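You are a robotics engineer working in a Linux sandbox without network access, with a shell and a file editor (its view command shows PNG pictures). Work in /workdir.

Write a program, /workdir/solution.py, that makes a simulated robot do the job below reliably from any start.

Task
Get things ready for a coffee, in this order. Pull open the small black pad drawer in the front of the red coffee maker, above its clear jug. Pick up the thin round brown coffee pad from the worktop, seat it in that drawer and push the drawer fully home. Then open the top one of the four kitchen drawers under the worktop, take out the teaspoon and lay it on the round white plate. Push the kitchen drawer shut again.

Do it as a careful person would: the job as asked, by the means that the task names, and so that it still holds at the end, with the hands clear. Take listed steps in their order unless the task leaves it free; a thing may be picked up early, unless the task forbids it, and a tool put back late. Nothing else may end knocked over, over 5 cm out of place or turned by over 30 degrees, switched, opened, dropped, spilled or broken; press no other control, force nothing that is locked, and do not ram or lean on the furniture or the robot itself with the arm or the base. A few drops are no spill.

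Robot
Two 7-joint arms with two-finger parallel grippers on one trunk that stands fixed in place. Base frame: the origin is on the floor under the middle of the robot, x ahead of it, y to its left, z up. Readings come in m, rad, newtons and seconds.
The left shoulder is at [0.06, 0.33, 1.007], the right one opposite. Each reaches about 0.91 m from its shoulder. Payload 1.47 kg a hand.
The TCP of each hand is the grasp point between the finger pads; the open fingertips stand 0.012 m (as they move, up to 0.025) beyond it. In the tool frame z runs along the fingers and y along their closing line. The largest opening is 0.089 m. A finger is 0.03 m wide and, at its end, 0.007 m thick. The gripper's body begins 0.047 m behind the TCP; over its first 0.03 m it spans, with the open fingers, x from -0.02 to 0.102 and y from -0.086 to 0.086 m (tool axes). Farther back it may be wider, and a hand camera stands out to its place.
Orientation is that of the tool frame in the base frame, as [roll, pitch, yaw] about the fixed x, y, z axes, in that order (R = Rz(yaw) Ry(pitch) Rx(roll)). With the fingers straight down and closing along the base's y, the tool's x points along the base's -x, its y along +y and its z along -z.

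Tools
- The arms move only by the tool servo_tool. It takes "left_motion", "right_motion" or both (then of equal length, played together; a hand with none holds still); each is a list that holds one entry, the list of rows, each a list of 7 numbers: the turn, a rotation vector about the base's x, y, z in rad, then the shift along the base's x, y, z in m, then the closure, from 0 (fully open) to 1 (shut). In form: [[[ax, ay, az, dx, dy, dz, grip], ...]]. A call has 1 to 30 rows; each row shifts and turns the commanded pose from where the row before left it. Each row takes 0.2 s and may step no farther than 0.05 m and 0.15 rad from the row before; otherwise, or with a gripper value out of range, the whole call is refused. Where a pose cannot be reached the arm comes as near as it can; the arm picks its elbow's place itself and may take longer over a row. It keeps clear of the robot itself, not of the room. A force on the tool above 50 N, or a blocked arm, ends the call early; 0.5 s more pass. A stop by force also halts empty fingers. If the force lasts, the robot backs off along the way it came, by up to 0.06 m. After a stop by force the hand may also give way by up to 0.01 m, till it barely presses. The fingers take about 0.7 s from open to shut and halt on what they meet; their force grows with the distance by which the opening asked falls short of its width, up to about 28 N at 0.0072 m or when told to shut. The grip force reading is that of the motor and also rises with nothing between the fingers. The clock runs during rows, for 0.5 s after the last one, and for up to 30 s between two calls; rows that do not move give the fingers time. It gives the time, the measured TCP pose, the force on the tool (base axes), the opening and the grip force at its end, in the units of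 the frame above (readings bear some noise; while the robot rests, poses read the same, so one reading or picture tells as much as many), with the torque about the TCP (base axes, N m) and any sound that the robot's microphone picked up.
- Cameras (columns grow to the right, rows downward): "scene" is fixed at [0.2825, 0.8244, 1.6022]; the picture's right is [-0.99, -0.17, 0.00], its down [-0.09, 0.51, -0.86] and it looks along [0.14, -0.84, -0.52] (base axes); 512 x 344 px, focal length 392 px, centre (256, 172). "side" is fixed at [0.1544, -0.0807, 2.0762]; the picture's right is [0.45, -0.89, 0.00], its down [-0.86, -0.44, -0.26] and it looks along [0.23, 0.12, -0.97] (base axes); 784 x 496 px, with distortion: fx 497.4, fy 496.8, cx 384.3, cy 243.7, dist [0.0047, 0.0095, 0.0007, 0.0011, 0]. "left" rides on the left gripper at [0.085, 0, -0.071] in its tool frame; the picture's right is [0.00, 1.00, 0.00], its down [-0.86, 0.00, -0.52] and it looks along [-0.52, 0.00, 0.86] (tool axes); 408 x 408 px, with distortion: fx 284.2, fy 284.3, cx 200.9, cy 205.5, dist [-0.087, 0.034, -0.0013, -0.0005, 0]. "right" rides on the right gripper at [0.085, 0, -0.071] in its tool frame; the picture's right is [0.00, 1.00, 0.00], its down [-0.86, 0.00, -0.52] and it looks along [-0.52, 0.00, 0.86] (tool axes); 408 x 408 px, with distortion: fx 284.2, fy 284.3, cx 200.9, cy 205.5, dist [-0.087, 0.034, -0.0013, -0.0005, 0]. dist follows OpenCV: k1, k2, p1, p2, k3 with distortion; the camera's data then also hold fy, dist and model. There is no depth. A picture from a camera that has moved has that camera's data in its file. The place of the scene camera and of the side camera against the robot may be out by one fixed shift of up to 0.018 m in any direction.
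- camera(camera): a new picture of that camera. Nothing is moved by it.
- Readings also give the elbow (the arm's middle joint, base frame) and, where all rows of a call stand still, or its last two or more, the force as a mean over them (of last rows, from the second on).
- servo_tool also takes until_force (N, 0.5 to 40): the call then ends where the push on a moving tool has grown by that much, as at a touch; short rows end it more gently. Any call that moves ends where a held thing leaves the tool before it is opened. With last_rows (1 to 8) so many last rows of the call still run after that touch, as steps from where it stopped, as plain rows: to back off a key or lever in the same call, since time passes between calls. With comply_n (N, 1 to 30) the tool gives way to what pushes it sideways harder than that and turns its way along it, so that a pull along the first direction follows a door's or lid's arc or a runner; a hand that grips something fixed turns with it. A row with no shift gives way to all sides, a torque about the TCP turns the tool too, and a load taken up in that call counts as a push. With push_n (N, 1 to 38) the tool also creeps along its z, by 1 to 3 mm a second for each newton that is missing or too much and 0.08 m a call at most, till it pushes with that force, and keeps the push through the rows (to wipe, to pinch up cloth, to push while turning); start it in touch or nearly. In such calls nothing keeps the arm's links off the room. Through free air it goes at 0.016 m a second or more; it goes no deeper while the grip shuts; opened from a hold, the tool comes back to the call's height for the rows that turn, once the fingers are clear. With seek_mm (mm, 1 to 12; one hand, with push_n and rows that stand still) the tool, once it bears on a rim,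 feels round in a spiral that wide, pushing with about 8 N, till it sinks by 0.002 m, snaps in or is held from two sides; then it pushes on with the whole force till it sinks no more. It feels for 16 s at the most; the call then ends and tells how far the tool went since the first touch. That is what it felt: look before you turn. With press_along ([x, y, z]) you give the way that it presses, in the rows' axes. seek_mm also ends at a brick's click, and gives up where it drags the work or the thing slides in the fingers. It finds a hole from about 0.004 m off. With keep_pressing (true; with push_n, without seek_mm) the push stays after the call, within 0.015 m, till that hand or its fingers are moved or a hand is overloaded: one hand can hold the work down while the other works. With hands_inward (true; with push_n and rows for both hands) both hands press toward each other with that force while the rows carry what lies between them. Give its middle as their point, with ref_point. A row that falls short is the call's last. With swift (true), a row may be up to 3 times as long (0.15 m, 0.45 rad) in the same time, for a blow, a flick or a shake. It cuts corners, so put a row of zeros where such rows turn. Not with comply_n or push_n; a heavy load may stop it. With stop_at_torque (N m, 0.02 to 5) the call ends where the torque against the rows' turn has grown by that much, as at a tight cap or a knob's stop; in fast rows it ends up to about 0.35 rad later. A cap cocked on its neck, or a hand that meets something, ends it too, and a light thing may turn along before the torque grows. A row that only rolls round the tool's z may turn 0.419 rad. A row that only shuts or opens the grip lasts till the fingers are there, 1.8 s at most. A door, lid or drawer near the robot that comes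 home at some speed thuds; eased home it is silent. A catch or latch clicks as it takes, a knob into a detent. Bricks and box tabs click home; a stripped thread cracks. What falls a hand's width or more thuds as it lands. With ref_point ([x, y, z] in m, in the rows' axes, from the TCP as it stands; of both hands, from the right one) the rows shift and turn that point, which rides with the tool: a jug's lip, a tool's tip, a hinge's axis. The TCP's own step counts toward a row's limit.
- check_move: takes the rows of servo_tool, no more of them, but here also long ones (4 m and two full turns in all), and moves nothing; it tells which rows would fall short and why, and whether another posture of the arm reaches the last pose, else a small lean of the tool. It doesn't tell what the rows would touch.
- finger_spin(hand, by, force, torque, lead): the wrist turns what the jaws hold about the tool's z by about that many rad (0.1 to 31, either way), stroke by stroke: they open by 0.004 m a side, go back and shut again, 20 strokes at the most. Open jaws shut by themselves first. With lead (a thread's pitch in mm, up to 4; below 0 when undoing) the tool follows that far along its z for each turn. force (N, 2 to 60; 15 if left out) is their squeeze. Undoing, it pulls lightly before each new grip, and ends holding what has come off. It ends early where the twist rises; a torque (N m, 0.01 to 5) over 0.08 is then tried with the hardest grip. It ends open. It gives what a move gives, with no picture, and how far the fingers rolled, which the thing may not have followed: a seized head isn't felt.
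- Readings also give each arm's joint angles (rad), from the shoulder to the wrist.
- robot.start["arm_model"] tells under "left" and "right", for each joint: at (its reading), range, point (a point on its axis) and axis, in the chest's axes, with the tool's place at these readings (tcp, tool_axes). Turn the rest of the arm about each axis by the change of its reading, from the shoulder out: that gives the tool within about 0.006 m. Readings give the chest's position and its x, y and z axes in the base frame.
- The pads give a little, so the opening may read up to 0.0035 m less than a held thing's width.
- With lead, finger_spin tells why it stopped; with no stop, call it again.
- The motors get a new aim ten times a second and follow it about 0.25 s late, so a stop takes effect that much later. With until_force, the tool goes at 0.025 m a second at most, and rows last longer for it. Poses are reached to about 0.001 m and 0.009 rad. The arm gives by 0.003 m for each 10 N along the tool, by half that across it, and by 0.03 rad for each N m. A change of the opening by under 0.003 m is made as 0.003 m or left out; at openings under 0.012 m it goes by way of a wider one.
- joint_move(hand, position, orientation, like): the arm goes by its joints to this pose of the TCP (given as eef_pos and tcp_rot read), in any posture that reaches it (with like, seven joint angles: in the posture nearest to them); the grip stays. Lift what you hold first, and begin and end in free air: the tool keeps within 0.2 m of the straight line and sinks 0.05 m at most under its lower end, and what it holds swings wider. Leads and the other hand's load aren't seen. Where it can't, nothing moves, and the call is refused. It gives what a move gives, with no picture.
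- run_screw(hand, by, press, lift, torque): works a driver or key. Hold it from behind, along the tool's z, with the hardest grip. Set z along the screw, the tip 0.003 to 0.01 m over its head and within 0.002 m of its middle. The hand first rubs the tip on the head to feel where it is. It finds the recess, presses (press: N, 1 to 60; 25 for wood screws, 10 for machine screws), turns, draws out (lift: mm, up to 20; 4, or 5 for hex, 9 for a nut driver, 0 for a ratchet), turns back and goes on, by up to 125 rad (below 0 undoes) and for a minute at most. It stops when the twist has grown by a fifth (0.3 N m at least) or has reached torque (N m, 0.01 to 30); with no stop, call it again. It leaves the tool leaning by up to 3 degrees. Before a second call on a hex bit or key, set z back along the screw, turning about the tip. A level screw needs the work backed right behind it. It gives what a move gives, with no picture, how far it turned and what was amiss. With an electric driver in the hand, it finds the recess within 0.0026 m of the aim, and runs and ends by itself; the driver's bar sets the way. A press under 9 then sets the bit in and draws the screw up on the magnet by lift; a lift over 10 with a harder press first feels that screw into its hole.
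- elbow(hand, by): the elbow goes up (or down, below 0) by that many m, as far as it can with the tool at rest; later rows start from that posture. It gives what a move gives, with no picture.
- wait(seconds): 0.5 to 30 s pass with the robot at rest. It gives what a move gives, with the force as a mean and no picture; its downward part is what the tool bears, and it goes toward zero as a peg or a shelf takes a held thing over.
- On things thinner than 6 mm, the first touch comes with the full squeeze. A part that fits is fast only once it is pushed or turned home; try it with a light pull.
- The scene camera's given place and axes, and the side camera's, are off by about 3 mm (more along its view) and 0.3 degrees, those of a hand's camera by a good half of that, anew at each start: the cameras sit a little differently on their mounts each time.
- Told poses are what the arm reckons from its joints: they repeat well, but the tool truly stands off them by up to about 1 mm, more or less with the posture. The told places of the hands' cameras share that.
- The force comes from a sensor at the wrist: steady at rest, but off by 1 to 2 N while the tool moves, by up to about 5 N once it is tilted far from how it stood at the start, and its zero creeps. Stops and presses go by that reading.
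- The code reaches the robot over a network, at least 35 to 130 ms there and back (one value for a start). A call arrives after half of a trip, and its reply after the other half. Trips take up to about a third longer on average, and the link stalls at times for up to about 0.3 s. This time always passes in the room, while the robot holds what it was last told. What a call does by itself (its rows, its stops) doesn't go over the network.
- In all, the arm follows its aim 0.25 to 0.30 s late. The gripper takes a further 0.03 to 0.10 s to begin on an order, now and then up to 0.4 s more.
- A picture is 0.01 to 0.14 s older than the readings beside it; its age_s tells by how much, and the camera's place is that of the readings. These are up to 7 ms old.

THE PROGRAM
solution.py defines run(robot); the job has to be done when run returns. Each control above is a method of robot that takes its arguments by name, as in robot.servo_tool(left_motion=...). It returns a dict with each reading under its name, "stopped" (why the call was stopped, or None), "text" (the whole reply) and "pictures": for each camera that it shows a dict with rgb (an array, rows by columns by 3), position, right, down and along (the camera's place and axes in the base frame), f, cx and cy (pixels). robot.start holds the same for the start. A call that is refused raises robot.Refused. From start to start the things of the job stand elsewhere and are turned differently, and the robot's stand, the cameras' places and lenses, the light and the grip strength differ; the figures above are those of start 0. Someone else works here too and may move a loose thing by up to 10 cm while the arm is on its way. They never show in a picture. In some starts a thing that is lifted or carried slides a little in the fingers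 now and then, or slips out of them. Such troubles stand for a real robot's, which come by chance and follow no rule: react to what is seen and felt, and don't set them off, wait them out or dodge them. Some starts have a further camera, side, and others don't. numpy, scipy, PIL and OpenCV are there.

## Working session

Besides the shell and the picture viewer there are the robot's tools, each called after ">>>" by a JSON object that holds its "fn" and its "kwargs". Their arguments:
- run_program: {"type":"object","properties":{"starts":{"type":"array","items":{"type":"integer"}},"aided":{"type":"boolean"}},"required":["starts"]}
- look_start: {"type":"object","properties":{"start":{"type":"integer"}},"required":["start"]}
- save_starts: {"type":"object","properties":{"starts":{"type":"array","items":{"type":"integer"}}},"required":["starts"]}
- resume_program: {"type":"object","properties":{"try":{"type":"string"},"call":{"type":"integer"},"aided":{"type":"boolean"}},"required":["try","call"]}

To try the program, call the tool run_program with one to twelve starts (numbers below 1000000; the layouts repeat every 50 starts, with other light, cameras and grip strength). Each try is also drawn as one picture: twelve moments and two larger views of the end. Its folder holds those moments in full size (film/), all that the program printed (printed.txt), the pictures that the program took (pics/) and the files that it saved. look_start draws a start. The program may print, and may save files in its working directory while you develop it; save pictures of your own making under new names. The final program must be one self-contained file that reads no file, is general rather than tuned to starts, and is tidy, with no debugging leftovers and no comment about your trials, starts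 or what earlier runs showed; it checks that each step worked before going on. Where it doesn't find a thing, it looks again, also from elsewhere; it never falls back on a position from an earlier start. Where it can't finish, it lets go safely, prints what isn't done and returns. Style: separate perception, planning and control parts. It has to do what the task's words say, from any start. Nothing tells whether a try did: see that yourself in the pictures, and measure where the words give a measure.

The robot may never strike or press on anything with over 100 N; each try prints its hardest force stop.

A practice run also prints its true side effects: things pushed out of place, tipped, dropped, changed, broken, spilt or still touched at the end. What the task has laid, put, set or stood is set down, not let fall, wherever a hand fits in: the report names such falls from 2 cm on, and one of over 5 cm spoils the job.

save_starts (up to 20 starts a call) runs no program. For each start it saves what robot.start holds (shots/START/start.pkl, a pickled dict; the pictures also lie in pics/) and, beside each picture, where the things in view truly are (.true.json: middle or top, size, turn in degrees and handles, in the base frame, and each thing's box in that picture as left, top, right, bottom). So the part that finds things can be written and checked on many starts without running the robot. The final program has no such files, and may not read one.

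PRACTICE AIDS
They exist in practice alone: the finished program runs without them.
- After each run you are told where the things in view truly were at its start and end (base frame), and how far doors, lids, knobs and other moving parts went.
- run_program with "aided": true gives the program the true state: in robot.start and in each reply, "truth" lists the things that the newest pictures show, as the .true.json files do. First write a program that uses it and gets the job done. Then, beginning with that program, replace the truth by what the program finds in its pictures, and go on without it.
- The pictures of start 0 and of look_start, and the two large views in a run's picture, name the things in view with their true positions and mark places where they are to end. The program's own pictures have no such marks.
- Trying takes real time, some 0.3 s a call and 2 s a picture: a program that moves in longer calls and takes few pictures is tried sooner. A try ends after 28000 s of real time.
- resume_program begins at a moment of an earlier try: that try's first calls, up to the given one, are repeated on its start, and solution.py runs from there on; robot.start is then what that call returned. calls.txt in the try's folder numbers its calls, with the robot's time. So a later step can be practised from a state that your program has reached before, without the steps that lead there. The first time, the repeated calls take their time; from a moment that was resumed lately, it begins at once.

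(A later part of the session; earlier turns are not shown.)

```bash
cd /workdir; cat src/g_job.py
```

```text
# ======================================================================================
# The job
# ======================================================================================

Step = namedtuple("Step", "words act check attempts")


class Job:
    """The steps. Each begins by looking, ends with the hand open and clear, and has a check of its own."""
    HOME = 0.008  # as near to shut as the cameras can tell

    def __init__(self, robot):
        self.scene = Scene()
        self.mover = Mover(robot, self.scene)
        self.arms = self.mover.arms
        self.scout = Scout(self.mover, robot.start["pictures"])
        self.spoon = self.plate = None
        self.tried = Counter()

    def achieve(self, step):
        for _ in range(step.attempts):
            try:
                step.act()
            except Trouble as trouble:
                print(f"Trying to {step.words}: {trouble}.")
            with suppress(Trouble):
                if step.check():
                    return True
        return False

    def begin(self, options, obstacles=None):
        option = self.mover.begin(options, obstacles)
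        if option is None:
            raise Trouble("no hand has room and reach for it")
        return option

    def slide(self, options, motion):
        """Grip a part of a drawer and move it by motion(hand, way); gives how far it has moved."""
        arms, option = self.arms, self.begin(options, self.scene.fixtures())
        hand, (_, first, last, clear), thickness = option.hand, option.poses, option.notes["thickness"]
        try:
            if not arms.line(hand, first, step=arms.SLOW, until_force=8):
                raise Trouble("the fingers met something on their way to the drawer")
            if abs(arms.clamp(hand) - thickness) > 0.005:
                raise Trouble("the fingers missed the drawer")
            motion(hand, last.position - first.position)
            if abs(arms.width(hand) - thickness) > 0.005:
                raise Trouble("the drawer slipped from the fingers")
            return arms.pose(hand).position - first.position
        finally:
            arms.set_width(hand, option.width)
            arms.go(hand, arms.pose(hand).shifted(clear.position - last.position))

    def set_down(self, hand, opening):
        """Lower what the hand holds till it is borne, and open the fingers."""
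        if self.arms.holding(hand):
            self.arms.feel(hand, -0.3 * UP, 2.5)
        self.arms.set_width(hand, opening)

    # The coffee maker

    def open_basket(self):
        if self.scene.kitchen is None:
            self.scout.worktop()
        self.scout.maker()
        self.slide(tab_options(self.scene, BASKET_TRAVEL - 0.002), self.arms.slide)

    def basket_is_open(self):
        if self.scene.maker:
            self.scout.basket()
        return self.scene.basket_out > BASKET_TRAVEL - 0.012

    def seat_pad(self):
        arms, (pad, view) = self.arms, self.scout.pad()
        option = self.begin(pad_options(self.scene, pad, lambda heading: 5 * clutter(view, pad, heading)))
        hand, (_, hold, lifted, *carry, seat) = option.hand, option.poses
        seen = self.scout.pad_ahead(hand, pad)
        if seen is None or np.linalg.norm(seen - pad) > 0.015:
            raise Trouble("the pad is no longer where it was")
        hold = hold.shifted((seen - pad) / 2)
        try:
            arms.go(hand, hold.shifted(0.035 * UP))
            arms.feel(hand, -0.045 * UP, 4, step=0.004)
            arms.go(hand, arms.pose(hand).shifted(0.0048 * UP), step=0.003)
            if abs(arms.set_width(hand, 0.0) - 2 * PAD_RADIUS) > 0.008:
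                raise Trouble("the fingers missed the pad")
            if not (arms.line(hand, lifted, step=0.015) and arms.line(hand, *carry, step=0.025) and arms.holding(hand)):
                self.scout.last_seen["coffee pad"] = arms.pose(hand).position
                raise Trouble("the pad did not get to the drawer")
            arms.go(hand, carry[-1])
            arms.feel(hand, seat.position - arms.pose(hand).position, 3, step=0.004)
            arms.set_width(hand, 2 * PAD_RADIUS + 0.007)
            arms.set_width(hand, 2 * PAD_RADIUS - 0.002)
        except Trouble:
            self.set_down(hand, PAD_OPENING)
            raise
        finally:
            arms.go(hand, arms.pose(hand).shifted(0.04 * UP), step=0.01)

    def pad_is_seated(self):
        pad = self.scout.basket()
        return pad is not None and np.linalg.norm(self.scene.basket().to_local(pad)[:2]) < 0.012

    def shut_basket(self):
        self.slide(tab_options(self.scene, 0.0), partial(self.arms.slide_home, forces=(4, 8, 16)))
        self.scene.basket_out = 0.0

    def basket_is_shut(self):
        self.scout.maker()
        return self.scene.basket_out < self.HOME

    # The kitchen drawer

    def slide_drawer(self, options, end, motion):
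        scene = self.scene
        try:
            scene.drawer_out -= self.slide(options(scene, end), motion) @ scene.handle.inward
        except Trouble:
            self.scout.drawer()
            raise

    def open_drawer(self):
        """Pull the handle till a hand gets at the drawer's front from above, and then that.

        Where the robot's stand leaves little room, the drawer comes out right up to it."""
        scene, arms = self.scene, self.arms
        if scene.handle is None:
            self.scout.handle()
        end = min(scene.drawer_room(), WIDE_OPEN)
        if end < HANDLE_FREE:
            return self.slide_drawer(handle_options, end + 0.012, arms.slide_to_touch)
        if scene.drawer_out < RIM_FREE - 0.01:
            self.slide_drawer(handle_options, RIM_FREE, arms.slide)
        self.slide_drawer(rim_options, end, arms.slide)

    def drawer_is_open(self):
        return self.scene.handle is not None and self.scene.drawer_out > min(self.scene.drawer_room(), WIDE_OPEN) - 0.015

    def shut_drawer(self):
        if self.scene.drawer_out > HANDLE_FREE + 0.015:
            self.slide_drawer(rim_options, RIM_FREE, self.arms.slide)
        self.slide_drawer(handle_options, 0.0, partial(self.arms.slide_home, forces=(28, 40)))

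    def drawer_is_shut(self):
        self.scout.drawer()
        return self.scene.drawer_out < self.HOME

    # The teaspoon

    def lay_spoon(self):
        """Carry the spoon to the plate, or else get it to where a hand has room for that."""
        self.plate, on_plate = self.scout.plate()
        self.spoon = on_plate or self.scout.spoon(self.spoon)
        if self.spoon is None:
            return self.jog_spoon(0.1)
        depth = self.scene.too_deep(self.spoon)
        option = self.begin_pinch(PLAIN_PINCHES, EASY)
        if option is None and abs(depth) > 0.012 and self.tried["jog"] < 5:
            return self.jog_spoon(depth)
        if option := option or self.begin_pinch(AWKWARD_PINCHES, TIGHTEST):
            return self.carry_spoon(option)
        if not self.scene.in_drawer(self.spoon):
            raise Trouble("no hand has room to get at the teaspoon")
        self.jog_spoon(0.07)  # against the drawer's front, which turns it

    def jog_spoon(self, shift):
        """Rock the drawer so that the spoon slides forward by about that much."""
        end = self.scene.drawer_out - 0.095
        self.tried["jog"] += 1
        self.slide_drawer(rim_options if end > RIM_FREE - 0.01 else handle_options, end, partial(self.arms.jog, shift=shift))
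        if self.spoon:
            self.spoon = Frame(self.spoon.origin - shift * self.scene.handle.inward, self.spoon.heading)

    def begin_pinch(self, pinches, least):
        """Go to the start of the best pinch that has that clearance and has not failed; gives its option, or None."""
        sketches = pinch_sketches(self.scene, self.spoon, self.plate, [pinch for pinch in pinches if not self.tried[pinch]], least)
        plans = [carrying_options(self.scene, self.spoon, pinch, self.plate)
                 for pinch in self.mover.planner.holds(sketches, self.arms.joints(), 20)]
        for options in sorted(filter(None, plans), key=lambda options: options[0].penalty):
            if option := self.mover.begin(options):
                self.tried[option.notes["hold"]] += 1
                return option
        return None

    def descend(self, hand, way):
        """Go down the way until the fingertips touch."""
        if not self.arms.line(hand, *rest_of(way[:0:-1], self.arms.pose(hand)), step=0.005, until_force=7):
            raise Trouble("the hand met something on its way down")
        self.arms.feel(hand, way[0].backed(-0.008).position - self.arms.pose(hand).position, 3)

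    def ascend(self, hand, way):
        return self.arms.line(hand, *rest_of(way[1:], self.arms.pose(hand)), step=0.005, until_force=8)

    def carry_spoon(self, option):
        arms, hand, way, carry = self.arms, option.hand, option.notes["way"], option.notes["carry"]
        try:
            self.descend(hand, way)
            if option.notes["hold"].side:
                arms.set_width(hand, 0.013)
                arms.feel(hand, -0.008 * UP, 3)
            arms.set_width(hand, 0.0)
            if not arms.holding(hand):
                raise Trouble("the fingers missed the teaspoon")
            if not (self.ascend(hand, way) and arms.holding(hand)):
                raise Trouble("the teaspoon did not come up")
        except Trouble:
            if arms.holding(hand):
                self.descend(hand, way)
            arms.set_width(hand, SPOON_OPENING)
            self.ascend(hand, way)
            raise
        try:
            if not (arms.line(hand, *carry, step=0.025) and arms.holding(hand)):
                raise Trouble("the teaspoon did not get to the plate")
            for _ in range(2):
                moved = self.scout.plate_below(hand, self.plate) - self.plate
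                if np.linalg.norm(moved) < 0.03:
                    break
                self.plate = self.plate + moved
                arms.go(hand, arms.pose(hand).shifted(moved), step=0.025)
        finally:
            self.spoon = Frame(self.scene.ground_under(arms.pose(hand).position), option.notes["heading"])
            above = arms.pose(hand)
            self.set_down(hand, SPOON_OPENING)
            arms.go(hand, above.shifted(0.02 * UP))

    def spoon_is_on_plate(self):
        if self.spoon is None or self.scene.in_drawer(self.spoon):
            return False
        plate, spoon = self.scout.plate()
        return spoon is not None and np.linalg.norm(spoon.origin - plate) < 0.045

    def carry_out(self):
        """Do the steps in their order; gives the words of those that are not done."""
        errands = [(Step("pull open the pad drawer", self.open_basket, self.basket_is_open, 3),
                    Step("seat the coffee pad in its drawer", self.seat_pad, self.pad_is_seated, 6),
                    Step("push the pad drawer home", self.shut_basket, self.basket_is_shut, 3)),
                   (Step("open the top kitchen drawer", self.open_drawer, self.drawer_is_open, 4),
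                    Step("lay the teaspoon on the plate", self.lay_spoon, self.spoon_is_on_plate, 12),
                    Step("push the kitchen drawer shut", self.shut_drawer, self.drawer_is_shut, 3))]
        undone = []
        for opening, *rest in errands:
            if undone or not self.achieve(opening):
                undone += [opening, *rest]
            else:
                undone += [step for step in rest if not self.achieve(step)]
        for hand in HANDS if self.scene.kitchen else ():
            with suppress(Trouble):
                self.mover.park(hand)
        return [step.words for step in undone]


def run(robot):
    undone = Job(robot).carry_out()
    print("Not done: " + "; ".join(undone) + "." if undone else "The pad is in the coffee maker and the teaspoon is on the plate.")
```

```bash
cd /workdir; cat src/a_geometry.py src/b_shapes.py src/d_scene.py
```

```text
"""Get things ready for a coffee: a pad into the coffee maker, a teaspoon onto the plate.

Parts: geometry, the shapes of the things, perception, planning, control, the job.
All lengths are in metres, angles in radians, places in the robot's base frame unless
a Frame is named.
"""
from collections import Counter, namedtuple
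from contextlib import suppress
from copy import copy
from dataclasses import dataclass, field, replace
from functools import partial
from itertools import product

import cv2
import numpy as np
from scipy import ndimage, optimize
from scipy.spatial.transform import Rotation

# ======================================================================================
# Geometry
# ======================================================================================

HANDS = ("left", "right")
UP = np.array([0.0, 0.0, 1.0])
rad = np.radians


class Trouble(Exception):
    """A step could not be done."""


def turn(axis, angle):
    return Rotation.from_euler(axis, angle).as_matrix()


def tool_axes(heading, lean=0.0, roll=0.0):
    """Fingers down, tipped forward by lean towards heading, then rolled about themselves.

    With no roll they close across the heading and the camera trails behind them."""
    return turn("z", heading) @ turn("y", -lean) @ np.diag([-1.0, 1.0, -1.0]) @ turn("z", roll)


def bearing(vector):
    return float(np.arctan2(vector[1], vector[0]))


def towards(heading):
    return np.array([np.cos(heading), np.sin(heading), 0.0])


def other_than(hand):
    return HANDS[1 - HANDS.index(hand)]


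def wrapped(angle):
    return (angle + np.pi) % (2 * np.pi) - np.pi


class Pose(namedtuple("Pose", "position axes")):
    """Place and orientation of a tool."""

    def shifted(self, offset):
        return Pose(self.position + offset, self.axes)

    def backed(self, distance):
        return self.shifted(-distance * self.axes[:, 2])

    def turned(self, angle):
        """Turned about the upright line through the TCP."""
        return Pose(self.position, turn("z", angle) @ self.axes)

    def carry(self, points):
        """Where points that are given in the tool frame lie."""
        return self.position[..., None, :] + points @ self.axes.swapaxes(-1, -2)

    def gap_to(self, other):
        """The shift and the rotation vector that lead to the other pose."""
        return other.position - self.position, Rotation.from_matrix(other.axes @ self.axes.T).as_rotvec()


@dataclass(frozen=True)
class Frame:
    """An upright frame. For furniture and appliances x points into them, y to the left."""
    origin: np.ndarray
    heading: float

    @property
    def axes(self):
        cos, sin = np.cos(self.heading), np.sin(self.heading)
        return np.array([[cos, -sin, 0.0], [sin, cos, 0.0], [0.0, 0.0, 1.0]])

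    @property
    def inward(self):
        return self.axes[:, 0]

    def to_base(self, local):
        return self.origin + np.asarray(local, float) @ self.axes.T

    def to_local(self, points):
        return (np.asarray(points, float) - self.origin) @ self.axes

    def moved(self, local):
        return Frame(self.to_base(local), self.heading)


BASE = Frame(np.zeros(3), 0.0)


@dataclass(frozen=True)
class Box:
    """An obstacle. So many of the hand's balls, from the fingertips on, are free to meet it."""
    frame: Frame
    low: tuple
    high: tuple
    exempt: int = 0

    def distance(self, points):
        local = self.frame.to_local(points)
        beyond = np.maximum(np.subtract(self.low, local), local - self.high)
        return np.linalg.norm(np.maximum(beyond, 0), axis=-1) + np.minimum(beyond.max(axis=-1), 0)

    def hides(self, eye, points, margin):
        """Whether the box, grown by the margin, lies between the eye and each point."""
        start = self.frame.to_local(eye)
        ways = self.frame.to_local(points) - start + 1e-9
        low, high = (np.subtract(self.low, margin) - start) / ways, (np.add(self.high, margin) - start) / ways
        enter, leave = np.minimum(low, high).max(-1), np.maximum(low, high).min(-1)
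        return (enter < leave) & (enter < 1) & (leave > 0)


def distances(points, boxes):
    """How far each ball's middle (second last axis) is from the nearest box that counts for it."""
    free = np.full(points.shape[:-1], np.inf)
    for box in boxes:
        free[..., box.exempt:] = np.minimum(free[..., box.exempt:], box.distance(points[..., box.exempt:, :]))
    return free


# ======================================================================================
# Shapes: the build of the robot and of the things it handles (never their places)
# ======================================================================================

FULL_OPENING = 0.089
FINGER_HALF_WIDTH = 0.016
STAND_FRONT = 0.16
STAND = [Box(BASE, (-0.14, -0.47, 0.70), (STAND_FRONT, 0.47, 0.752)),
         Box(BASE, (-0.14, -0.04, 0.75), (-0.06, 0.04, 1.45)),
         Box(BASE, (-0.17, -0.13, 1.45), (0.03, 0.13, 1.65))]

# Kitchen units, from the upper front edge of the worktop.
WORKTOP_THICKNESS = 0.04
UNIT_SETBACK = 0.038
LOW_THINGS = 0.035
APPLIANCE_SETBACK, APPLIANCE_HEIGHT = 0.19, 0.26
CUPBOARD_SETBACK, CUPBOARD_HEIGHT = 0.25, 0.53

# Kitchen drawer, from the middle of its handle's bar.
BAR_RADIUS, BAR_HALF_SPAN = 0.006, 0.08
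FRONT_FACE, FRONT_BACK, FRONT_TOP, FRONT_HALF_WIDTH = 0.041, 0.059, 0.072, 0.297
TRAY_FRONT, TRAY_BACK, TRAY_FLOOR, TRAY_RIM, TRAY_HALF_WIDTH = 0.071, 0.49, -0.037, 0.041, 0.25
DRAWER_TRAVEL, DRAWER_PITCH, BAR_DEPTH = 0.46, 0.1435, 0.114
HANDLE_LINE = np.array([(0.034, 0.0745, 0), (0.027, 0.0745, 0), (0.02, 0.0745, 0), (0.0137, 0.073, 0), (0.0068, 0.067, 0)]
                       + [(0.09 * y - 0.0015, y, 0) for y in (0.056, 0.046, 0.033, 0.02, 0.007)])
HANDLE_LINE = np.vstack([HANDLE_LINE, HANDLE_LINE[::-1] * (1, -1, 1)])

# Coffee maker, from the worktop under the middle of its shut pad drawer (the basket).
MAKER_BASE = (-0.0745, -0.2, 0.0), (0.135, 0.0837, 0.03)
MAKER_LID = (-0.062, -0.0743, 0.216), (0.136, 0.0743, 0.2485)
MAKER_COLUMN = (0.077, -0.0743, 0.03), (0.135, 0.0743, 0.2485)
MAKER_HEAD = (-0.057, -0.075, 0.161), (0.135, 0.075, 0.25)
MAKER_JUG = (-0.095, -0.05, 0.03), (0.06, 0.05, 0.137)
MAKER_TANK = (0.0, -0.19, 0.03), (0.135, 0.075, 0.2)
TAB_ROOT, TAB_END, TAB_WIDTH, TAB_HEIGHT = -0.055, -0.090, 0.04, 0.185
BASKET_FLOOR, BASKET_RIM, BASKET_HALF_WIDTH, BASKET_TRAVEL = 0.173, 0.2, 0.049, 0.115

PAD_RADIUS, PAD_THICKNESS = 0.033, 0.011
PLATE_RADIUS, PLATE_RIM, PLATE_FLOOR = 0.1, 0.022, 0.005

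# The teaspoon, from under its middle towards the bowl: rows of (x, half width, height of the edge).
SPOON = np.array([(-0.0705, 0.0, 0.0025), (-0.068, 0.0038, 0.0028), (-0.06, 0.0042, 0.003), (-0.04, 0.0037, 0.0056),
                  (-0.02, 0.0027, 0.0093), (0.0, 0.0018, 0.0127), (0.022, 0.002, 0.0125), (0.027, 0.0083, 0.0097),
                  (0.034, 0.0125, 0.009), (0.044, 0.0145, 0.0085), (0.055, 0.0127, 0.008), (0.064, 0.0083, 0.009),
                  (0.0695, 0.0, 0.0095)])


def block(low, high, bevel):
    """Corners of a box with bevelled edges."""
    return np.array([np.where(signs, high, low) + np.where(signs, -bevel, bevel) * inset
                     for signs in product((0, 1), repeat=3) for inset in 1 - np.eye(3)])


def drum(*rings, square=0.0):
    """Points round a body with these (radius, height) rings, drawn apart to a rounded square."""
    circle = np.array([towards(angle) for angle in rad(np.arange(3.75, 360, 7.5))])
    return np.vstack([radius * circle + square * np.sign(circle) + height * UP for radius, height in rings])


PAD_BODY = drum((PAD_RADIUS, 0.002), (PAD_RADIUS, 0.007), (0.8 * PAD_RADIUS, PAD_THICKNESS))
PLATE_BODY = drum((PLATE_RADIUS, PLATE_RIM - 0.003), (PLATE_RADIUS, PLATE_RIM))
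BASKET_BODIES = [drum((0.0315, BASKET_RIM - 0.001), (0.0275, BASKET_FLOOR - 0.004), square=0.018),
                 block((-0.085, -TAB_WIDTH / 2, 0.18), (TAB_ROOT, TAB_WIDTH / 2, 0.188), 0.001)]
MAKER_BODIES = [block(*MAKER_BASE, 0.008), block(*MAKER_LID, 0.004), block(*MAKER_COLUMN, 0.008)]


def finger_reach(width):
    """How far the fingertips stand beyond the TCP at this opening."""
    return np.sqrt(0.055 ** 2 - (width / 2 - 0.0087) ** 2) - 0.0305


def hand_in_view(width):
    """Corners, in the tool frame, of the convex parts of a hand that its own camera sees."""
    tip, half = finger_reach(width), width / 2
    fingers = [list(product((-0.017, 0.017), (half - 0.001, half + 0.008), (tip + 0.001, tip - 0.045))),
               list(product((-0.016, 0.016), (half + 0.003, half + 0.014), (tip - 0.017, tip - 0.05))),
               [*product((-0.012, 0.012), (half + 0.002, half + 0.02), (tip - 0.038, tip - 0.05)),
                *product((-0.012, 0.012), (0.004, 0.05 + 0.4 * width), (-0.046 - 0.2 * width, -0.062))]]
    body = list(product((-0.02, 0.031), (-0.06, 0.06), (-0.048, -0.06)))
    return [np.multiply(part, (1, side, 1)) for part in fingers for side in (1, -1)] + [np.array(body)]


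FINGERTIP_BALLS, FINGER_BALLS = 4, 10


def hand_balls(width):
    """Balls (x, y, z, radius) in the tool frame that outline a hand, from the fingertips up."""
    tip, half = finger_reach(width), width / 2
    knuckle = np.array([0.0, 0.045 + 0.4 * width, -0.042 - 0.27 * width, 0.009])
    half_hand = [(0.012, half + 0.003, tip - 0.004, 0.005), (-0.012, half + 0.003, tip - 0.004, 0.005),
                 (0.009, half + 0.007, tip - 0.018, 0.008), (-0.009, half + 0.007, tip - 0.018, 0.008),
                 (0.0, half + 0.005, tip - 0.042, 0.015), knuckle,
                 (knuckle + (0.0, half + 0.009, tip - 0.045, 0.013)) / 2]
    for back in np.linspace(0.0, 0.078, 6):
        radius = 0.012 + 0.2 * back
        half_hand += [(x, 0.052 - 0.07 * back - radius, -0.06 - back, radius)
                      for x in (radius - 0.021 - 0.18 * back, 0.030 + 0.09 * back - radius)]
    half_hand += [(-0.05, 0.012, z, 0.006) for z in (-0.087, -0.103, -0.118)]
    half_hand += [(0.077, 0.013, -0.081, 0.002), (0.096, 0.013, -0.0695, 0.002), (0.108, 0.013, -0.092, 0.002)]
    camera = [(0.094, 0.0, -0.086, 0.016), (0.07, 0.0, -0.105, 0.009), (0.054, 0.0, -0.116, 0.009), (0.038, 0.0, -0.126, 0.008)]
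    wrist = [(0.0, 0.0, -0.165, 0.040), (0.0, 0.045, -0.17, 0.015), (0.0, 0.0, -0.19, 0.042),
             (0.0, 0.0, -0.22, 0.048), (0.0, 0.0, -0.255, 0.055)]
    return np.array([np.multiply(ball, (1, side, 1, 1)) for ball in half_hand for side in (1, -1)] + camera + wrist)


@dataclass
class Scene:
    """What has been found so far."""
    kitchen: Frame = None
    maker: Frame = None
    handle: Frame = None
    basket_out: float = 0.0
    drawer_out: float = 0.0

    def basket(self):
        return self.maker.moved((-self.basket_out, 0, 0))

    def drawer(self):
        return self.handle.moved((-self.drawer_out, 0, 0))

    def obstacles(self, travelling=False):
        """While the arm travels, the fingers keep clear of everything as well."""
        boxes = self.fixtures() + self.drawers()
        return [replace(box, exempt=0) for box in boxes] if travelling else boxes

    def fixtures(self):
        kitchen, wide = self.kitchen, FRONT_HALF_WIDTH
        boxes = [Box(kitchen, (0, -3, -WORKTOP_THICKNESS), (1, 3, 0), FINGERTIP_BALLS),
                 Box(kitchen, (0, -3, 0), (1, 3, LOW_THINGS), FINGER_BALLS),
                 Box(kitchen, (CUPBOARD_SETBACK, -3, CUPBOARD_HEIGHT), (1, 3, 2))]
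        spans = [(-3, 3)]
        if self.maker:
            place = kitchen.to_local(self.maker.origin)[1]
            spans = [(-3, place - 0.3), (place + 0.3, 3)]
            boxes += [Box(self.maker, *part, FINGERTIP_BALLS) for part in (MAKER_BASE, MAKER_HEAD, MAKER_JUG, MAKER_TANK)]
        boxes += [Box(kitchen, (APPLIANCE_SETBACK, low, 0), (1, high, APPLIANCE_HEIGHT)) for low, high in spans]
        if self.handle is None:
            return boxes + [Box(kitchen, (-0.015, -3, -1), (1, 3, 0))]
        return boxes + [Box(self.handle, (-0.01, -3, -1), (1, -wide, FRONT_TOP)),
                        Box(self.handle, (-0.01, wide, -1), (1, 3, FRONT_TOP)),
                        Box(self.handle, (-0.01, -wide, -1), (1, wide, -FRONT_TOP - 0.04))]

    def drawers(self):
        boxes, half, wide = [], BASKET_HALF_WIDTH, FRONT_HALF_WIDTH
        if self.maker:
            boxes += [Box(self.basket(), (-half, -half, BASKET_FLOOR - 0.005), (half, half, BASKET_RIM), FINGER_BALLS),
                      Box(self.basket(), (TAB_END, -TAB_WIDTH / 2, TAB_HEIGHT - 0.006), (0, TAB_WIDTH / 2, TAB_HEIGHT + 0.006), FINGER_BALLS)]
        if self.handle:
            parts = [((-BAR_RADIUS, -BAR_HALF_SPAN, -BAR_RADIUS), (FRONT_FACE, BAR_HALF_SPAN, BAR_RADIUS), 0),
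                     ((FRONT_FACE, -wide, -FRONT_TOP), (FRONT_BACK, wide, FRONT_TOP), 0),
                     ((FRONT_BACK, -wide, -FRONT_TOP), (TRAY_FRONT, wide, TRAY_RIM), 0),
                     ((FRONT_BACK, -wide, -FRONT_TOP), (TRAY_BACK, -TRAY_HALF_WIDTH, TRAY_RIM), 0),
                     ((FRONT_BACK, TRAY_HALF_WIDTH, -FRONT_TOP), (TRAY_BACK, wide, TRAY_RIM), 0),
                     ((FRONT_BACK, -wide, -FRONT_TOP), (TRAY_BACK, wide, TRAY_FLOOR), FINGER_BALLS)]
            boxes += [Box(self.drawer(), *part) for part in parts]
        return boxes

    def screens(self):
        """What may hide the floor of the open kitchen drawer."""
        return self.fixtures()[:1] + self.drawers()[-5:-1]

    def gap(self):
        """The width of the opening between the kitchen drawer's front and the worktop."""
        return self.drawer_out - FRONT_BACK

    def in_drawer(self, thing):
        return thing.origin[2] < self.handle.origin[2]

    def too_deep(self, thing):
        """How far a thing in the drawer lies behind the place where a hand gets at it best."""
        return self.handle.to_local(thing.origin)[0] + min(0.1, self.gap() / 2 - 0.03) if self.in_drawer(thing) else 0.0

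    def ground_under(self, point):
        """Where a thing comes to lie that is let go at this point: on the worktop, or else in the drawer."""
        x, y, z = self.kitchen.to_local(point)
        return self.kitchen.to_base((x, y, 0 if x > 0 and z > 0 else TRAY_FLOOR - BAR_DEPTH))

    def drawer_room(self):
        """How far the kitchen drawer can come out before it nears the robot's own stand."""
        outs = np.arange(0.0, DRAWER_TRAVEL, 0.002)
        outline = [(FRONT_FACE, y, -FRONT_TOP) for y in np.linspace(-FRONT_HALF_WIDTH, FRONT_HALF_WIDTH, 61)]
        free = [STAND[0].distance(self.handle.moved((-out, 0, 0)).to_base(outline)).min() > 0.008 for out in outs]
        return float(outs[np.argmin(free + [False]) - 1])


def lowest_corner(axes, width):
    """How far the lowest corner of the fingertips lies under their middle."""
    return FINGER_HALF_WIDTH * abs(axes[2, 0]) + width / 2 * abs(axes[2, 1])


def tips_at(point, axes, width):
    """The pose that has the middle of the fingertips at the point."""
    return Pose(np.asarray(point, float), axes).backed(finger_reach(width))


def parking_options(hand, shoulder):
    side = np.sign(shoulder[1])
    return [Option(hand, [Pose(shoulder + 0.3 * towards(side * rad(swing)) + 0.26 * UP, tool_axes(side * rad(swing), 0, rad(roll)))],
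                   FULL_OPENING, abs(swing - 70) / 40) for swing, roll in product((50, 70, 90), (-90, 0, 90))]


def viewing_options(mounts, target, eyes, heading):
    """Poses that aim a hand's camera at the target from one of the eyes; earlier eyes are better."""
    options = []
    for (hand, mount), (rank, eye), roll in product(mounts.items(), enumerate(eyes), (0, -35, 35, 180, 145, -145)):
        along = (target - eye) / np.linalg.norm(target - eye)
        right = np.cross(towards(heading) + 0.5 * UP, along)
        right /= np.linalg.norm(right)
        axes = np.column_stack([right, np.cross(along, right), along]) @ turn("z", rad(roll)) @ mount.axes.T
        options.append(Option(hand, [Pose(eye - axes @ mount.position, axes)], FULL_OPENING,
                              0.8 * rank + abs(np.sin(rad(roll)))))
    return options


def clear_eyes(place, points, screens):
    """Places in the frame from which a camera looks down on the points past the screens, the steepest first."""
    eyes = [0.27 * turn("z", rad(aside)) @ turn("y", rad(elevation)) @ (-1, 0, 0)
            for elevation, aside in product((68, 55, 45, 37, 30, 24, 19), (0, -25, 25))]
    hidden = [np.any([screen.hides(place.to_base(eye), points, 0.01) for screen in screens], axis=0).sum() for eye in eyes]
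    return [eyes[index] for index in np.argsort(hidden, kind="stable")[:9]]


def tab_options(scene, end):
    """Pinch the pad drawer's tab by its sides and slide it till it is that far out."""
    options = []
    for hand, lean, roll in product(HANDS, rad([45, 60, 75]), rad([0, 180])):
        tips = np.array([TAB_ROOT - 0.005 - FINGER_HALF_WIDTH * np.cos(lean), 0, TAB_HEIGHT - 0.012 * np.cos(lean)])
        first, last = (tips_at(scene.maker.to_base(tips - (out, 0, 0)), tool_axes(scene.maker.heading, lean, roll), TAB_WIDTH)
                       for out in (scene.basket_out, end))
        options.append(Option(hand, [first.backed(0.07), first, last, last.backed(0.06)], 0.062,
                              abs(lean - rad(60)), dict(thickness=TAB_WIDTH)))
    return options


def pad_hold(point, heading, lean, roll):
    """The pose in which the fingers hold a level pad by its edge; the point is under the pad's middle."""
    axes = tool_axes(heading, lean, roll)
    ahead = FINGER_HALF_WIDTH * np.cos(lean) * min(1.0, lean / rad(25)) * 0.75
    tips = point + (lowest_corner(axes, 0) + 0.001) * UP + ahead * towards(heading)
    return tips_at(tips, axes, 2 * PAD_RADIUS)


PAD_OPENING = 0.082
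PAD_RELEASE = 0.0145  # over the basket's floor: deeper down, the fingers have no room to open


def pad_options(scene, pad, crowding):
    """Take the pad by its edge and carry it into the basket, nearly level.

    crowding(heading) tells how much stands in the way of fingers that close across that heading."""
    basket, options = scene.basket(), []
    x, y, _ = basket.to_local(pad)
    corner = np.array((min(x, -0.03), np.copysign(max(abs(y), 0.16), y), 0) if abs(y) > 0.06 else (min(x, -0.16), y, 0))
    for heading in basket.heading + rad([-75, -50, -25, 0, 25, 50, 75]):
        penalty = 0.5 * abs(heading - basket.heading) + crowding(heading)
        for hand, roll, lean, tip in product(HANDS, rad([0, 180]), rad([25, 35, 45, 55]), rad([0, 12])):
            hold = pad_hold(pad, heading, lean - tip, roll)
            low = pad_hold(basket.to_base(corner + 0.06 * UP), heading, lean - tip, roll)
            high, over, seat = (pad_hold(basket.to_base(point), basket.heading, lean, roll) for point in (
                corner + (BASKET_RIM + 0.025) * UP, (BASKET_RIM + 0.02) * UP, (BASKET_FLOOR + PAD_RELEASE) * UP))
            lifted = hold.shifted(0.045 * UP)
            options.append(Option(hand, [lifted, hold, lifted, low, high, over, seat], PAD_OPENING, penalty + 2 * tip + lean))
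    return options


RIM_FREE = 0.145  # from so far out on, a hand gets at the drawer's front from above
HANDLE_FREE = 0.2  # up to so far out, a hand gets at the handle from the front
WIDE_OPEN = 0.42


def handle_options(scene, end):
    """Take the drawer's handle from the front and slide it till it is that far out."""
    options = []
    for hand, lean, roll, swing in product(HANDS, rad([55, 65, 75]), rad([90, -90]), rad([-40, -20, 0, 20, 40])):
        axes = tool_axes(scene.handle.heading, lean, roll) @ turn("y", swing)
        first, last = (Pose(scene.handle.to_base((-out, 0, 0)), axes).backed(0.004) for out in (scene.drawer_out, end))
        options.append(Option(hand, [first.backed(0.07), first, last, last.backed(0.06)], 0.04,
                              abs(swing), dict(thickness=2 * BAR_RADIUS)))
    return options


def rim_options(scene, end):
    """Take the upper edge of the drawer's front from above and slide it till it is that far out."""
    options = []
    for hand, lean, roll, along in product(HANDS, rad([-20, 0, 20]), rad([0, 180]), np.linspace(-0.18, 0.18, 7)):
        axes = tool_axes(scene.handle.heading + rad(90), lean, roll)
        first, last = (Pose(scene.handle.to_base(((FRONT_FACE + FRONT_BACK) / 2 - out, along, FRONT_TOP + 0.006)), axes)
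                       for out in (scene.drawer_out, end))
        options.append(Option(hand, [first.shifted(0.08 * UP), first, last, last.shifted(0.08 * UP)], 0.045,
                              1.5 * abs(lean) + 3 * abs(along), dict(thickness=FRONT_BACK - FRONT_FACE)))
    return options
```

```bash
cd /workdir; cat src/e_control.py src/f_scout.py
```

```text
# ======================================================================================
# Control: moving the arms and reading the sensors
# ======================================================================================

class Arms:
    """The robot's controls, in terms of poses."""
    FAST, SLOW, CREEP = 0.035, 0.012, 0.002  # length of a row
    STICK = 0.041  # length of the rows at whose reversal steel just stays put in a drawer
    GIVE = 0.00015  # how far the arm springs for each newton

    def __init__(self, robot, chains):
        self.robot, self.chains, self.readings = robot, chains, robot.start
        self.closure = {hand: float(np.clip(1 - self.width(hand) / FULL_OPENING, 0, 1)) for hand in HANDS}

    def pose(self, hand):
        return Pose(np.array(self.readings[hand + "_eef_pos"]),
                    Rotation.from_euler("xyz", self.readings[hand + "_tcp_rot"]).as_matrix())

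    def joints(self):
        return {hand: np.array(self.readings[hand + "_joint angles"]) for hand in HANDS}

    def width(self, hand):
        return self.readings[hand + "_width"]

    def force(self, hand):
        return np.array(self.readings[hand + "_ft_force"])

    def view(self, camera):
        return self.seen(camera, self.robot.camera(camera=camera)["pictures"][camera])

    def view_from(self, hand, pose):
        self.go(hand, pose)
        return self.view(hand)

    def seen(self, camera, picture):
        return View(picture, self.pose(camera), self.width(camera)) if camera in HANDS else View(picture)

    def encoded(self, hand, rows):
        return [[*map(float, twist), *map(float, shift), self.closure[hand]] for twist, shift in rows]

    def reaches(self, hand, poses):
        """Whether the robot's own check finds the poses in reach, one after the other."""
        poses = [self.pose(hand), *poses[:-1][::1 + len(poses) // 30], poses[-1]]
        rows = [here.gap_to(there)[::-1] for here, there in zip(poses, poses[1:])]
        return "fall short" not in self.robot.check_move(**{hand + "_motion": [self.encoded(hand, rows)]})["text"]

    def play(self, hand, rows, **limits):
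        """Play rows of (turn, shift); tells whether all of them ran."""
        rows = self.encoded(hand, rows)
        for first in range(0, len(rows), 30):
            self.readings = self.robot.servo_tool(**{hand + "_motion": [rows[first:first + 30]]}, **limits)
            if self.readings["stopped"]:
                return False
        return True

    def line(self, hand, *poses, step=FAST, **limits):
        """Move through the poses in straight lines; tells whether nothing stopped the move."""
        rows, here = [], self.pose(hand)
        for pose in poses:
            shift, twist = here.gap_to(pose)
            count = 1 + int(max(np.linalg.norm(shift) / step, np.linalg.norm(twist) / 0.12))
            rows += [(twist / count, shift / count)] * count
            here = pose
        return self.play(hand, rows, **limits)

    def go(self, hand, *poses, step=FAST, width=None):
        """Move through free air, and make sure of arriving."""
        if width is not None and abs(width - self.width(hand)) > 0.002:
            self.set_width(hand, width)
        for leg in (poses, poses[-1:], poses[-1:]):
            if not self.line(hand, *leg, step=step):
                raise Trouble(f"the {hand} arm was stopped: {self.readings['stopped']}")
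            shift, twist = self.pose(hand).gap_to(poses[-1])
            if np.linalg.norm(shift) < 0.003 and np.linalg.norm(twist) < 0.03:
                return
        if np.linalg.norm(shift) > 0.01 or np.linalg.norm(twist) > 0.08:
            raise Trouble(f"the {hand} arm fell short of its aim")

    def feel(self, hand, offset, force, step=CREEP):
        """Shift the tool until it meets that force; tells whether it did."""
        return not self.line(hand, self.pose(hand).shifted(offset), step=step, until_force=force)

    def set_width(self, hand, width):
        """Open or shut the fingers; gives the opening they came to."""
        self.closure[hand] = float(np.clip(1 - width / FULL_OPENING, 0, 1))
        self.play(hand, [(np.zeros(3), np.zeros(3))])
        return self.width(hand)

    def clamp(self, hand):
        """Shut the fingers on something that stands fast, and give way to it; gives its width."""
        before = self.force(hand)
        self.set_width(hand, 0.0)
        self.play(hand, [(np.zeros(3), self.GIVE * (self.force(hand) - before))])
        return self.width(hand)

    def holding(self, hand):
        return self.closure[hand] == 1 and self.width(hand) > 0.0012

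    def slide(self, hand, way):
        self.line(hand, self.pose(hand).shifted(way), step=0.007)

    def slide_to_touch(self, hand, way):
        """Slide what the hand holds nearly all the way, and on by feel till it touches something."""
        margin = 0.012 * way / np.linalg.norm(way)
        self.slide(hand, way - margin)
        self.feel(hand, 2 * margin, 8, step=0.001)

    def slide_home(self, hand, way, forces):
        """Ease what the hand holds to its stop at the end of the way, with the least of the forces that does it."""
        home, along = self.pose(hand).shifted(way), way / np.linalg.norm(way)
        if np.linalg.norm(way) > 0.02:
            self.line(hand, home.shifted(-0.012 * along), step=0.005, until_force=forces[-1])
        for force in forces:
            felt = not self.line(hand, home.shifted(0.012 * along), step=0.001, until_force=force)
            if (home.position - self.pose(hand).position) @ along < 0.006:
                self.line(hand, self.pose(hand).shifted(0.003 * felt * along), step=0.001)
                return

    def jog(self, hand, way, shift):
        """Rock a drawer to and fro on the way, so that what lies loose in it slides back along the way by the shift.

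        Each stroke starts and ends softly and turns briskly; only the turn makes things slide."""
        start, along = self.pose(hand), way / np.linalg.norm(way)
        strokes = 1 + int(abs(shift) / 0.025)
        row = np.sign(shift) * (self.STICK + 0.77 * abs(shift) / strokes)
        self.slide(hand, way if shift > 0 else 0.05 * way)
        self.play(hand, [(np.zeros(3), share * row * along) for share in (-0.5, -1, 1, 0.5, 0)] * strokes, swift=True)
        self.line(hand, start, step=0.007)

    def travel(self, hand, route):
        """Follow a route of postures in short stages; tells whether the arm kept to it."""
        for goal in route:
            start = self.joints()[hand]
            stages = 1 + int(np.max(np.abs(goal - start) * [1, 1, 1, 1, 0.8, 0.8, 0.4]) / 0.8)
            for posture in np.linspace(start, goal, stages + 1)[1:]:
                tool = self.chains[hand].forward(posture)[0]
                try:
                    self.readings = self.robot.joint_move(
                        hand=hand, position=tool.position.tolist(), like=posture.tolist(),
                        orientation=Rotation.from_matrix(tool.axes).as_euler("xyz").tolist())
                except self.robot.Refused:
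                    return False
                if self.readings["stopped"]:
                    raise Trouble(f"the {hand} arm was stopped on its way: {self.readings['stopped']}")
                if np.abs(self.joints()[hand] - posture).max() > 0.4:
                    return False
        return True


class Mover:
    """Brings one hand at a time to its work, while the other waits at the side."""

    def __init__(self, robot, scene):
        self.scene, self.planner = scene, Planner(robot.start)
        self.arms = Arms(robot, self.planner.chains)
        self.mounts = {hand: self.mount(robot.start["pictures"][hand], self.arms.pose(hand)) for hand in HANDS}

    @staticmethod
    def mount(picture, tool):
        """The pose of a hand's camera in its tool frame."""
        axes = np.column_stack([picture["right"], picture["down"], picture["along"]])
        return Pose((picture["position"] - tool.position) @ tool.axes, tool.axes.T @ axes)

    def arrive(self, hand, posture):
        """Travel to the posture, by a new route if the arm does not keep to the first."""
        for attempt in range(3):
            route = self.planner.route(hand, posture, self.arms.width(hand), self.scene.obstacles(travelling=True),
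                                       self.arms.joints(), roundabout=attempt > 0)
            if route is None:
                return False
            if self.arms.travel(hand, route):
                return True
        return False

    def park(self, hand):
        if hand in self.planner.parked and np.abs(self.arms.joints()[hand] - self.planner.parked[hand]).max() < 0.1:
            return
        options = parking_options(hand, self.planner.chains[hand].shoulder)
        for _, posture in self.planner.ranked(options, self.scene.obstacles(travelling=True), self.arms.joints())[:8]:
            if self.arrive(hand, posture):
                self.planner.parked[hand] = self.arms.joints()[hand]
                return
        raise Trouble(f"the {hand} arm finds no way to the side")

    def park_both(self):
        for hand in HANDS:
            self.park(hand)

    def begin(self, options, obstacles=None):
        """Go to the first pose of the best option and give that option, or None if none works."""
        for option, posture in self.planner.ranked(options, obstacles or self.scene.obstacles(), self.arms.joints())[:12]:
            self.park(other_than(option.hand))
            if self.arrive(option.hand, posture) and self.arms.reaches(option.hand, option.poses):
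                self.arms.go(option.hand, option.poses[0], width=option.width)
                return option
        return None

    def view(self, target, eyes, hands=HANDS):
        """A hand camera's view of the target, or None if no hand gets to one of the eyes."""
        options = viewing_options({hand: self.mounts[hand] for hand in hands}, target, eyes, self.scene.kitchen.heading)
        option = self.begin(options, self.scene.obstacles(travelling=True))
        return self.arms.view(option.hand) if option else None




# ======================================================================================
# Looking: where to point the cameras, and what to conclude from their pictures
# ======================================================================================

def around(reach):
    return [(-reach, reach)] * 2


class Scout:
    """Finds things roughly in wide views and then exactly from near, and keeps the scene up to date."""
    WORKTOP = (0.0, 0.45), (-0.9, 0.9)
    NEARBY = around(0.12)  # a loose thing may have been moved meanwhile

    def __init__(self, mover, pictures):
        self.mover, self.arms, self.scene = mover, mover.arms, mover.scene
        self.fixed = [camera for camera in pictures if camera not in HANDS]
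        self.wide = [self.arms.seen(camera, pictures[camera]) for camera in (*HANDS, *self.fixed)]
        self.last_seen = {}

    def look(self, frame, target, *eyes):
        view = self.mover.view(frame.to_base(target), frame.to_base(eyes))
        if view is None:
            raise Trouble("no hand gets to where its camera has to look from")
        return view

    def surveys(self):
        """Sets of wide views: those at hand, and then new ones from other places along the worktop."""
        yield self.wide
        kitchen = self.scene.kitchen
        for places in ((-0.2, 0.2), (0.45, 0.0, -0.45)):
            self.mover.park_both()
            views = [self.arms.view(camera) for camera in self.fixed]
            for y in np.add(places, kitchen.to_local(BASE.origin)[1]):
                views.append(self.mover.view(kitchen.to_base((0.08, y, 0)), kitchen.to_base([(-0.22, y, 0.4), (-0.28, y, 0.33)])))
            self.wide = [view for view in views[::-1] if view]
            yield self.wide

    def seek(self, name, spot, confirm):
        """Try the place where a thing was last seen, then those that spot(views) gives, till confirm(place) finds it."""
        def places():
            yield self.last_seen.get(name)
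            for views in self.surveys():
                yield from spot(views)

        for place in places():
            with suppress(Trouble):
                if place is not None and (found := confirm(place)) is not None:
                    self.last_seen[name] = found
                    return found
        raise Trouble(f"the {name} is nowhere to be seen")

    def worktop(self):
        for tilt, shift in ((0, -0.06), (-25, 0.06), (50, -0.06)):
            pairs = []
            for hand in HANDS:
                position, axes = self.arms.pose(hand)
                first = Pose(position, turn("y", rad(tilt)) @ axes)
                pairs.append([self.arms.view_from(hand, pose) for pose in (first, first.shifted((shift, 0, 0)))])
            if kitchen := find_worktop(pairs):
                self.scene.kitchen = refine_edge([view for pair in pairs for view in pair], kitchen)
                return self.mover.park_both()
        raise Trouble("the worktop is nowhere to be seen")

    def maker(self):
        """Find the coffee maker, and how far its basket is out."""
        def confirm(maker):
            self.scene.maker = maker
            views = [self.look(maker, (-0.05, -0.02, 0.13), (-0.36, y, 0.34), (-0.42, y, 0.3)) for y in (-0.08, 0.08)]
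            maker = find_maker(views, kitchen)
            maker = maker and refine_maker(views, maker)
            basket = maker and find_basket(views[-1], maker)
            if basket:
                self.scene.maker, self.scene.basket_out = maker, -maker.to_local(basket.origin)[0]
                return maker
            return None

        kitchen = self.scene.kitchen
        self.seek("coffee maker", lambda views: [find_maker(views, kitchen)], confirm)

    def basket(self):
        """Look into the basket from near; gives where the pad lies in or on it, or None."""
        for aside in (0.0, 0.06):
            maker = self.scene.maker
            view = self.look(maker, (-0.1, 0, BASKET_FLOOR), (-0.245, aside, 0.38), (-0.3, aside, 0.36), (-0.36, aside, 0.34))
            if basket := find_basket(view, maker):
                x, y, _ = maker.to_local(basket.origin)
                self.scene.maker, self.scene.basket_out = maker.moved((0, y, 0)), -x
                return find_pad(view, basket.moved(BASKET_FLOOR * UP), around(0.05), 0.25)
            self.maker()
        raise Trouble("the pad drawer is not to be seen")

    def on_worktop(self, point):
        return Frame(np.append(point[:2], self.scene.kitchen.origin[2]), self.scene.kitchen.heading)

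    def pad(self):
        """The point under the pad, and a near view of it."""
        def confirm(place):
            views.append(self.look(self.on_worktop(place), (0, 0, 0), (-0.12, 0, 0.25), (-0.2, 0, 0.25)))
            return find_pad(views[-1], self.on_worktop(place), self.NEARBY, 0.45)

        views = []
        return self.seek("coffee pad", lambda wide: (find_pad(view, self.scene.kitchen, self.WORKTOP, 0.55) for view in wide), confirm), views[-1]

    def pad_ahead(self, hand, pad):
        """The pad's place as the hand that is about to take it sees it, or None."""
        return find_pad(self.arms.view(hand), self.on_worktop(pad), self.NEARBY, 0.4)

    def plate(self):
        """The middle of the plate's floor, and the spoon's frame if that lies on the plate."""
        def confirm(place):
            views.append(self.look(self.on_worktop(place), (0, 0, 0), (-0.12, 0, 0.29), (-0.22, 0, 0.3)))
            return find_plate(views[-1], self.on_worktop(place), self.NEARBY, 0.5)

        views = []
        middle = self.seek("plate", lambda wide: (find_plate(view, self.scene.kitchen, self.WORKTOP, 0.55) for view in wide), confirm)
        plate = self.on_worktop(middle).moved(PLATE_FLOOR * UP)
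        inside = views[-1].within(plate.to_base(PLATE_BODY * (0.95, 0.95, 1)))
        return plate.origin, find_spoon([inside], plate, around(0.15), [], 0.25)

    def plate_below(self, hand, plate):
        """The plate's middle as the hand over it sees it; where it was, if the hand does not see it."""
        middle = find_plate(self.arms.view(hand), self.on_worktop(plate), self.NEARBY, 0.4)
        return plate if middle is None else middle + PLATE_FLOOR * UP

    def handle_views(self, handle):
        return [self.look(handle, (0, 0, 0), (-0.12, 0, 0.28), (-0.16, 0, 0.28)),
                self.look(handle, (0, 0, -0.02), (-0.2, 0, 0.1), (-0.2, 0, 0.15), (-0.13, 0, 0.15))]

    def handle(self):
        """Find the handle of the top drawer, which is shut."""
        self.scene.handle = self.seek("top drawer", lambda views: [find_handle(views, self.scene.kitchen)],
                                      lambda handle: refine_handle(self.handle_views(handle), handle))
        self.scene.kitchen = self.scene.handle.moved((0.002, 0, BAR_DEPTH))

    def drawer(self):
        """See how far the kitchen drawer is out."""
        handle = find_drawer(self.handle_views(self.scene.drawer()), self.scene.handle)
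        if handle is None:
            raise Trouble("the drawer's handle is not to be seen")
        self.scene.drawer_out = -self.scene.handle.to_local(handle.origin)[0]

    def spoon_near(self, spoon, spans, least):
        """The spoon's frame from a near view that shows all of it, or None."""
        screens = self.scene.screens()
        place = Frame(spoon.origin, self.scene.kitchen.heading)
        view = self.look(place, (0, 0, 0), *clear_eyes(place, spoon.to_base(SPOON_OUTLINE), screens))
        return find_spoon([view], place, spans, screens, least)

    def spoon_in_drawer(self):
        """Look the drawer's floor over, from above and then from lower down; None if the spoon is not there."""
        scene = self.scene
        floor = scene.handle.moved(TRAY_FLOOR * UP)
        front = max(-0.27, TRAY_FRONT - scene.drawer_out)
        for middle, height in ((front / 2 + 0.02, 0.337), (0.12, 0.2)):
            with suppress(Trouble):
                views = [self.look(floor, (middle, y, 0), (front, y, height), (front + 0.05, y, height)) for y in (-0.11, 0.11)]
                spoon = find_spoon(views, floor, self.tray_spans(floor.origin, 1.0), scene.screens(), 0.1)
                if spoon := spoon and self.spoon_near(spoon, self.tray_spans(spoon.origin, 0.13), 0.18):
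                    return spoon
        return None

    def spoon(self, expected):
        """The spoon's frame: near the expected one, if that is given, or anywhere in the drawer; or None."""
        with suppress(Trouble):
            if expected:
                spans = self.tray_spans(expected.origin, 0.15) if self.scene.in_drawer(expected) else around(0.15)
                if spoon := self.spoon_near(expected, spans, 0.25):
                    return spoon
        return self.spoon_in_drawer()

    def tray_spans(self, point, reach):
        """The ranges of x and y that the drawer's floor has within reach of the point."""
        x, y, _ = self.scene.drawer().to_local(point)
        spans = (TRAY_FRONT - x, TRAY_BACK - x), (-TRAY_HALF_WIDTH - y, TRAY_HALF_WIDTH - y)
        return [(max(low + 0.005, -reach), min(high - 0.005, reach)) for low, high in spans]
```

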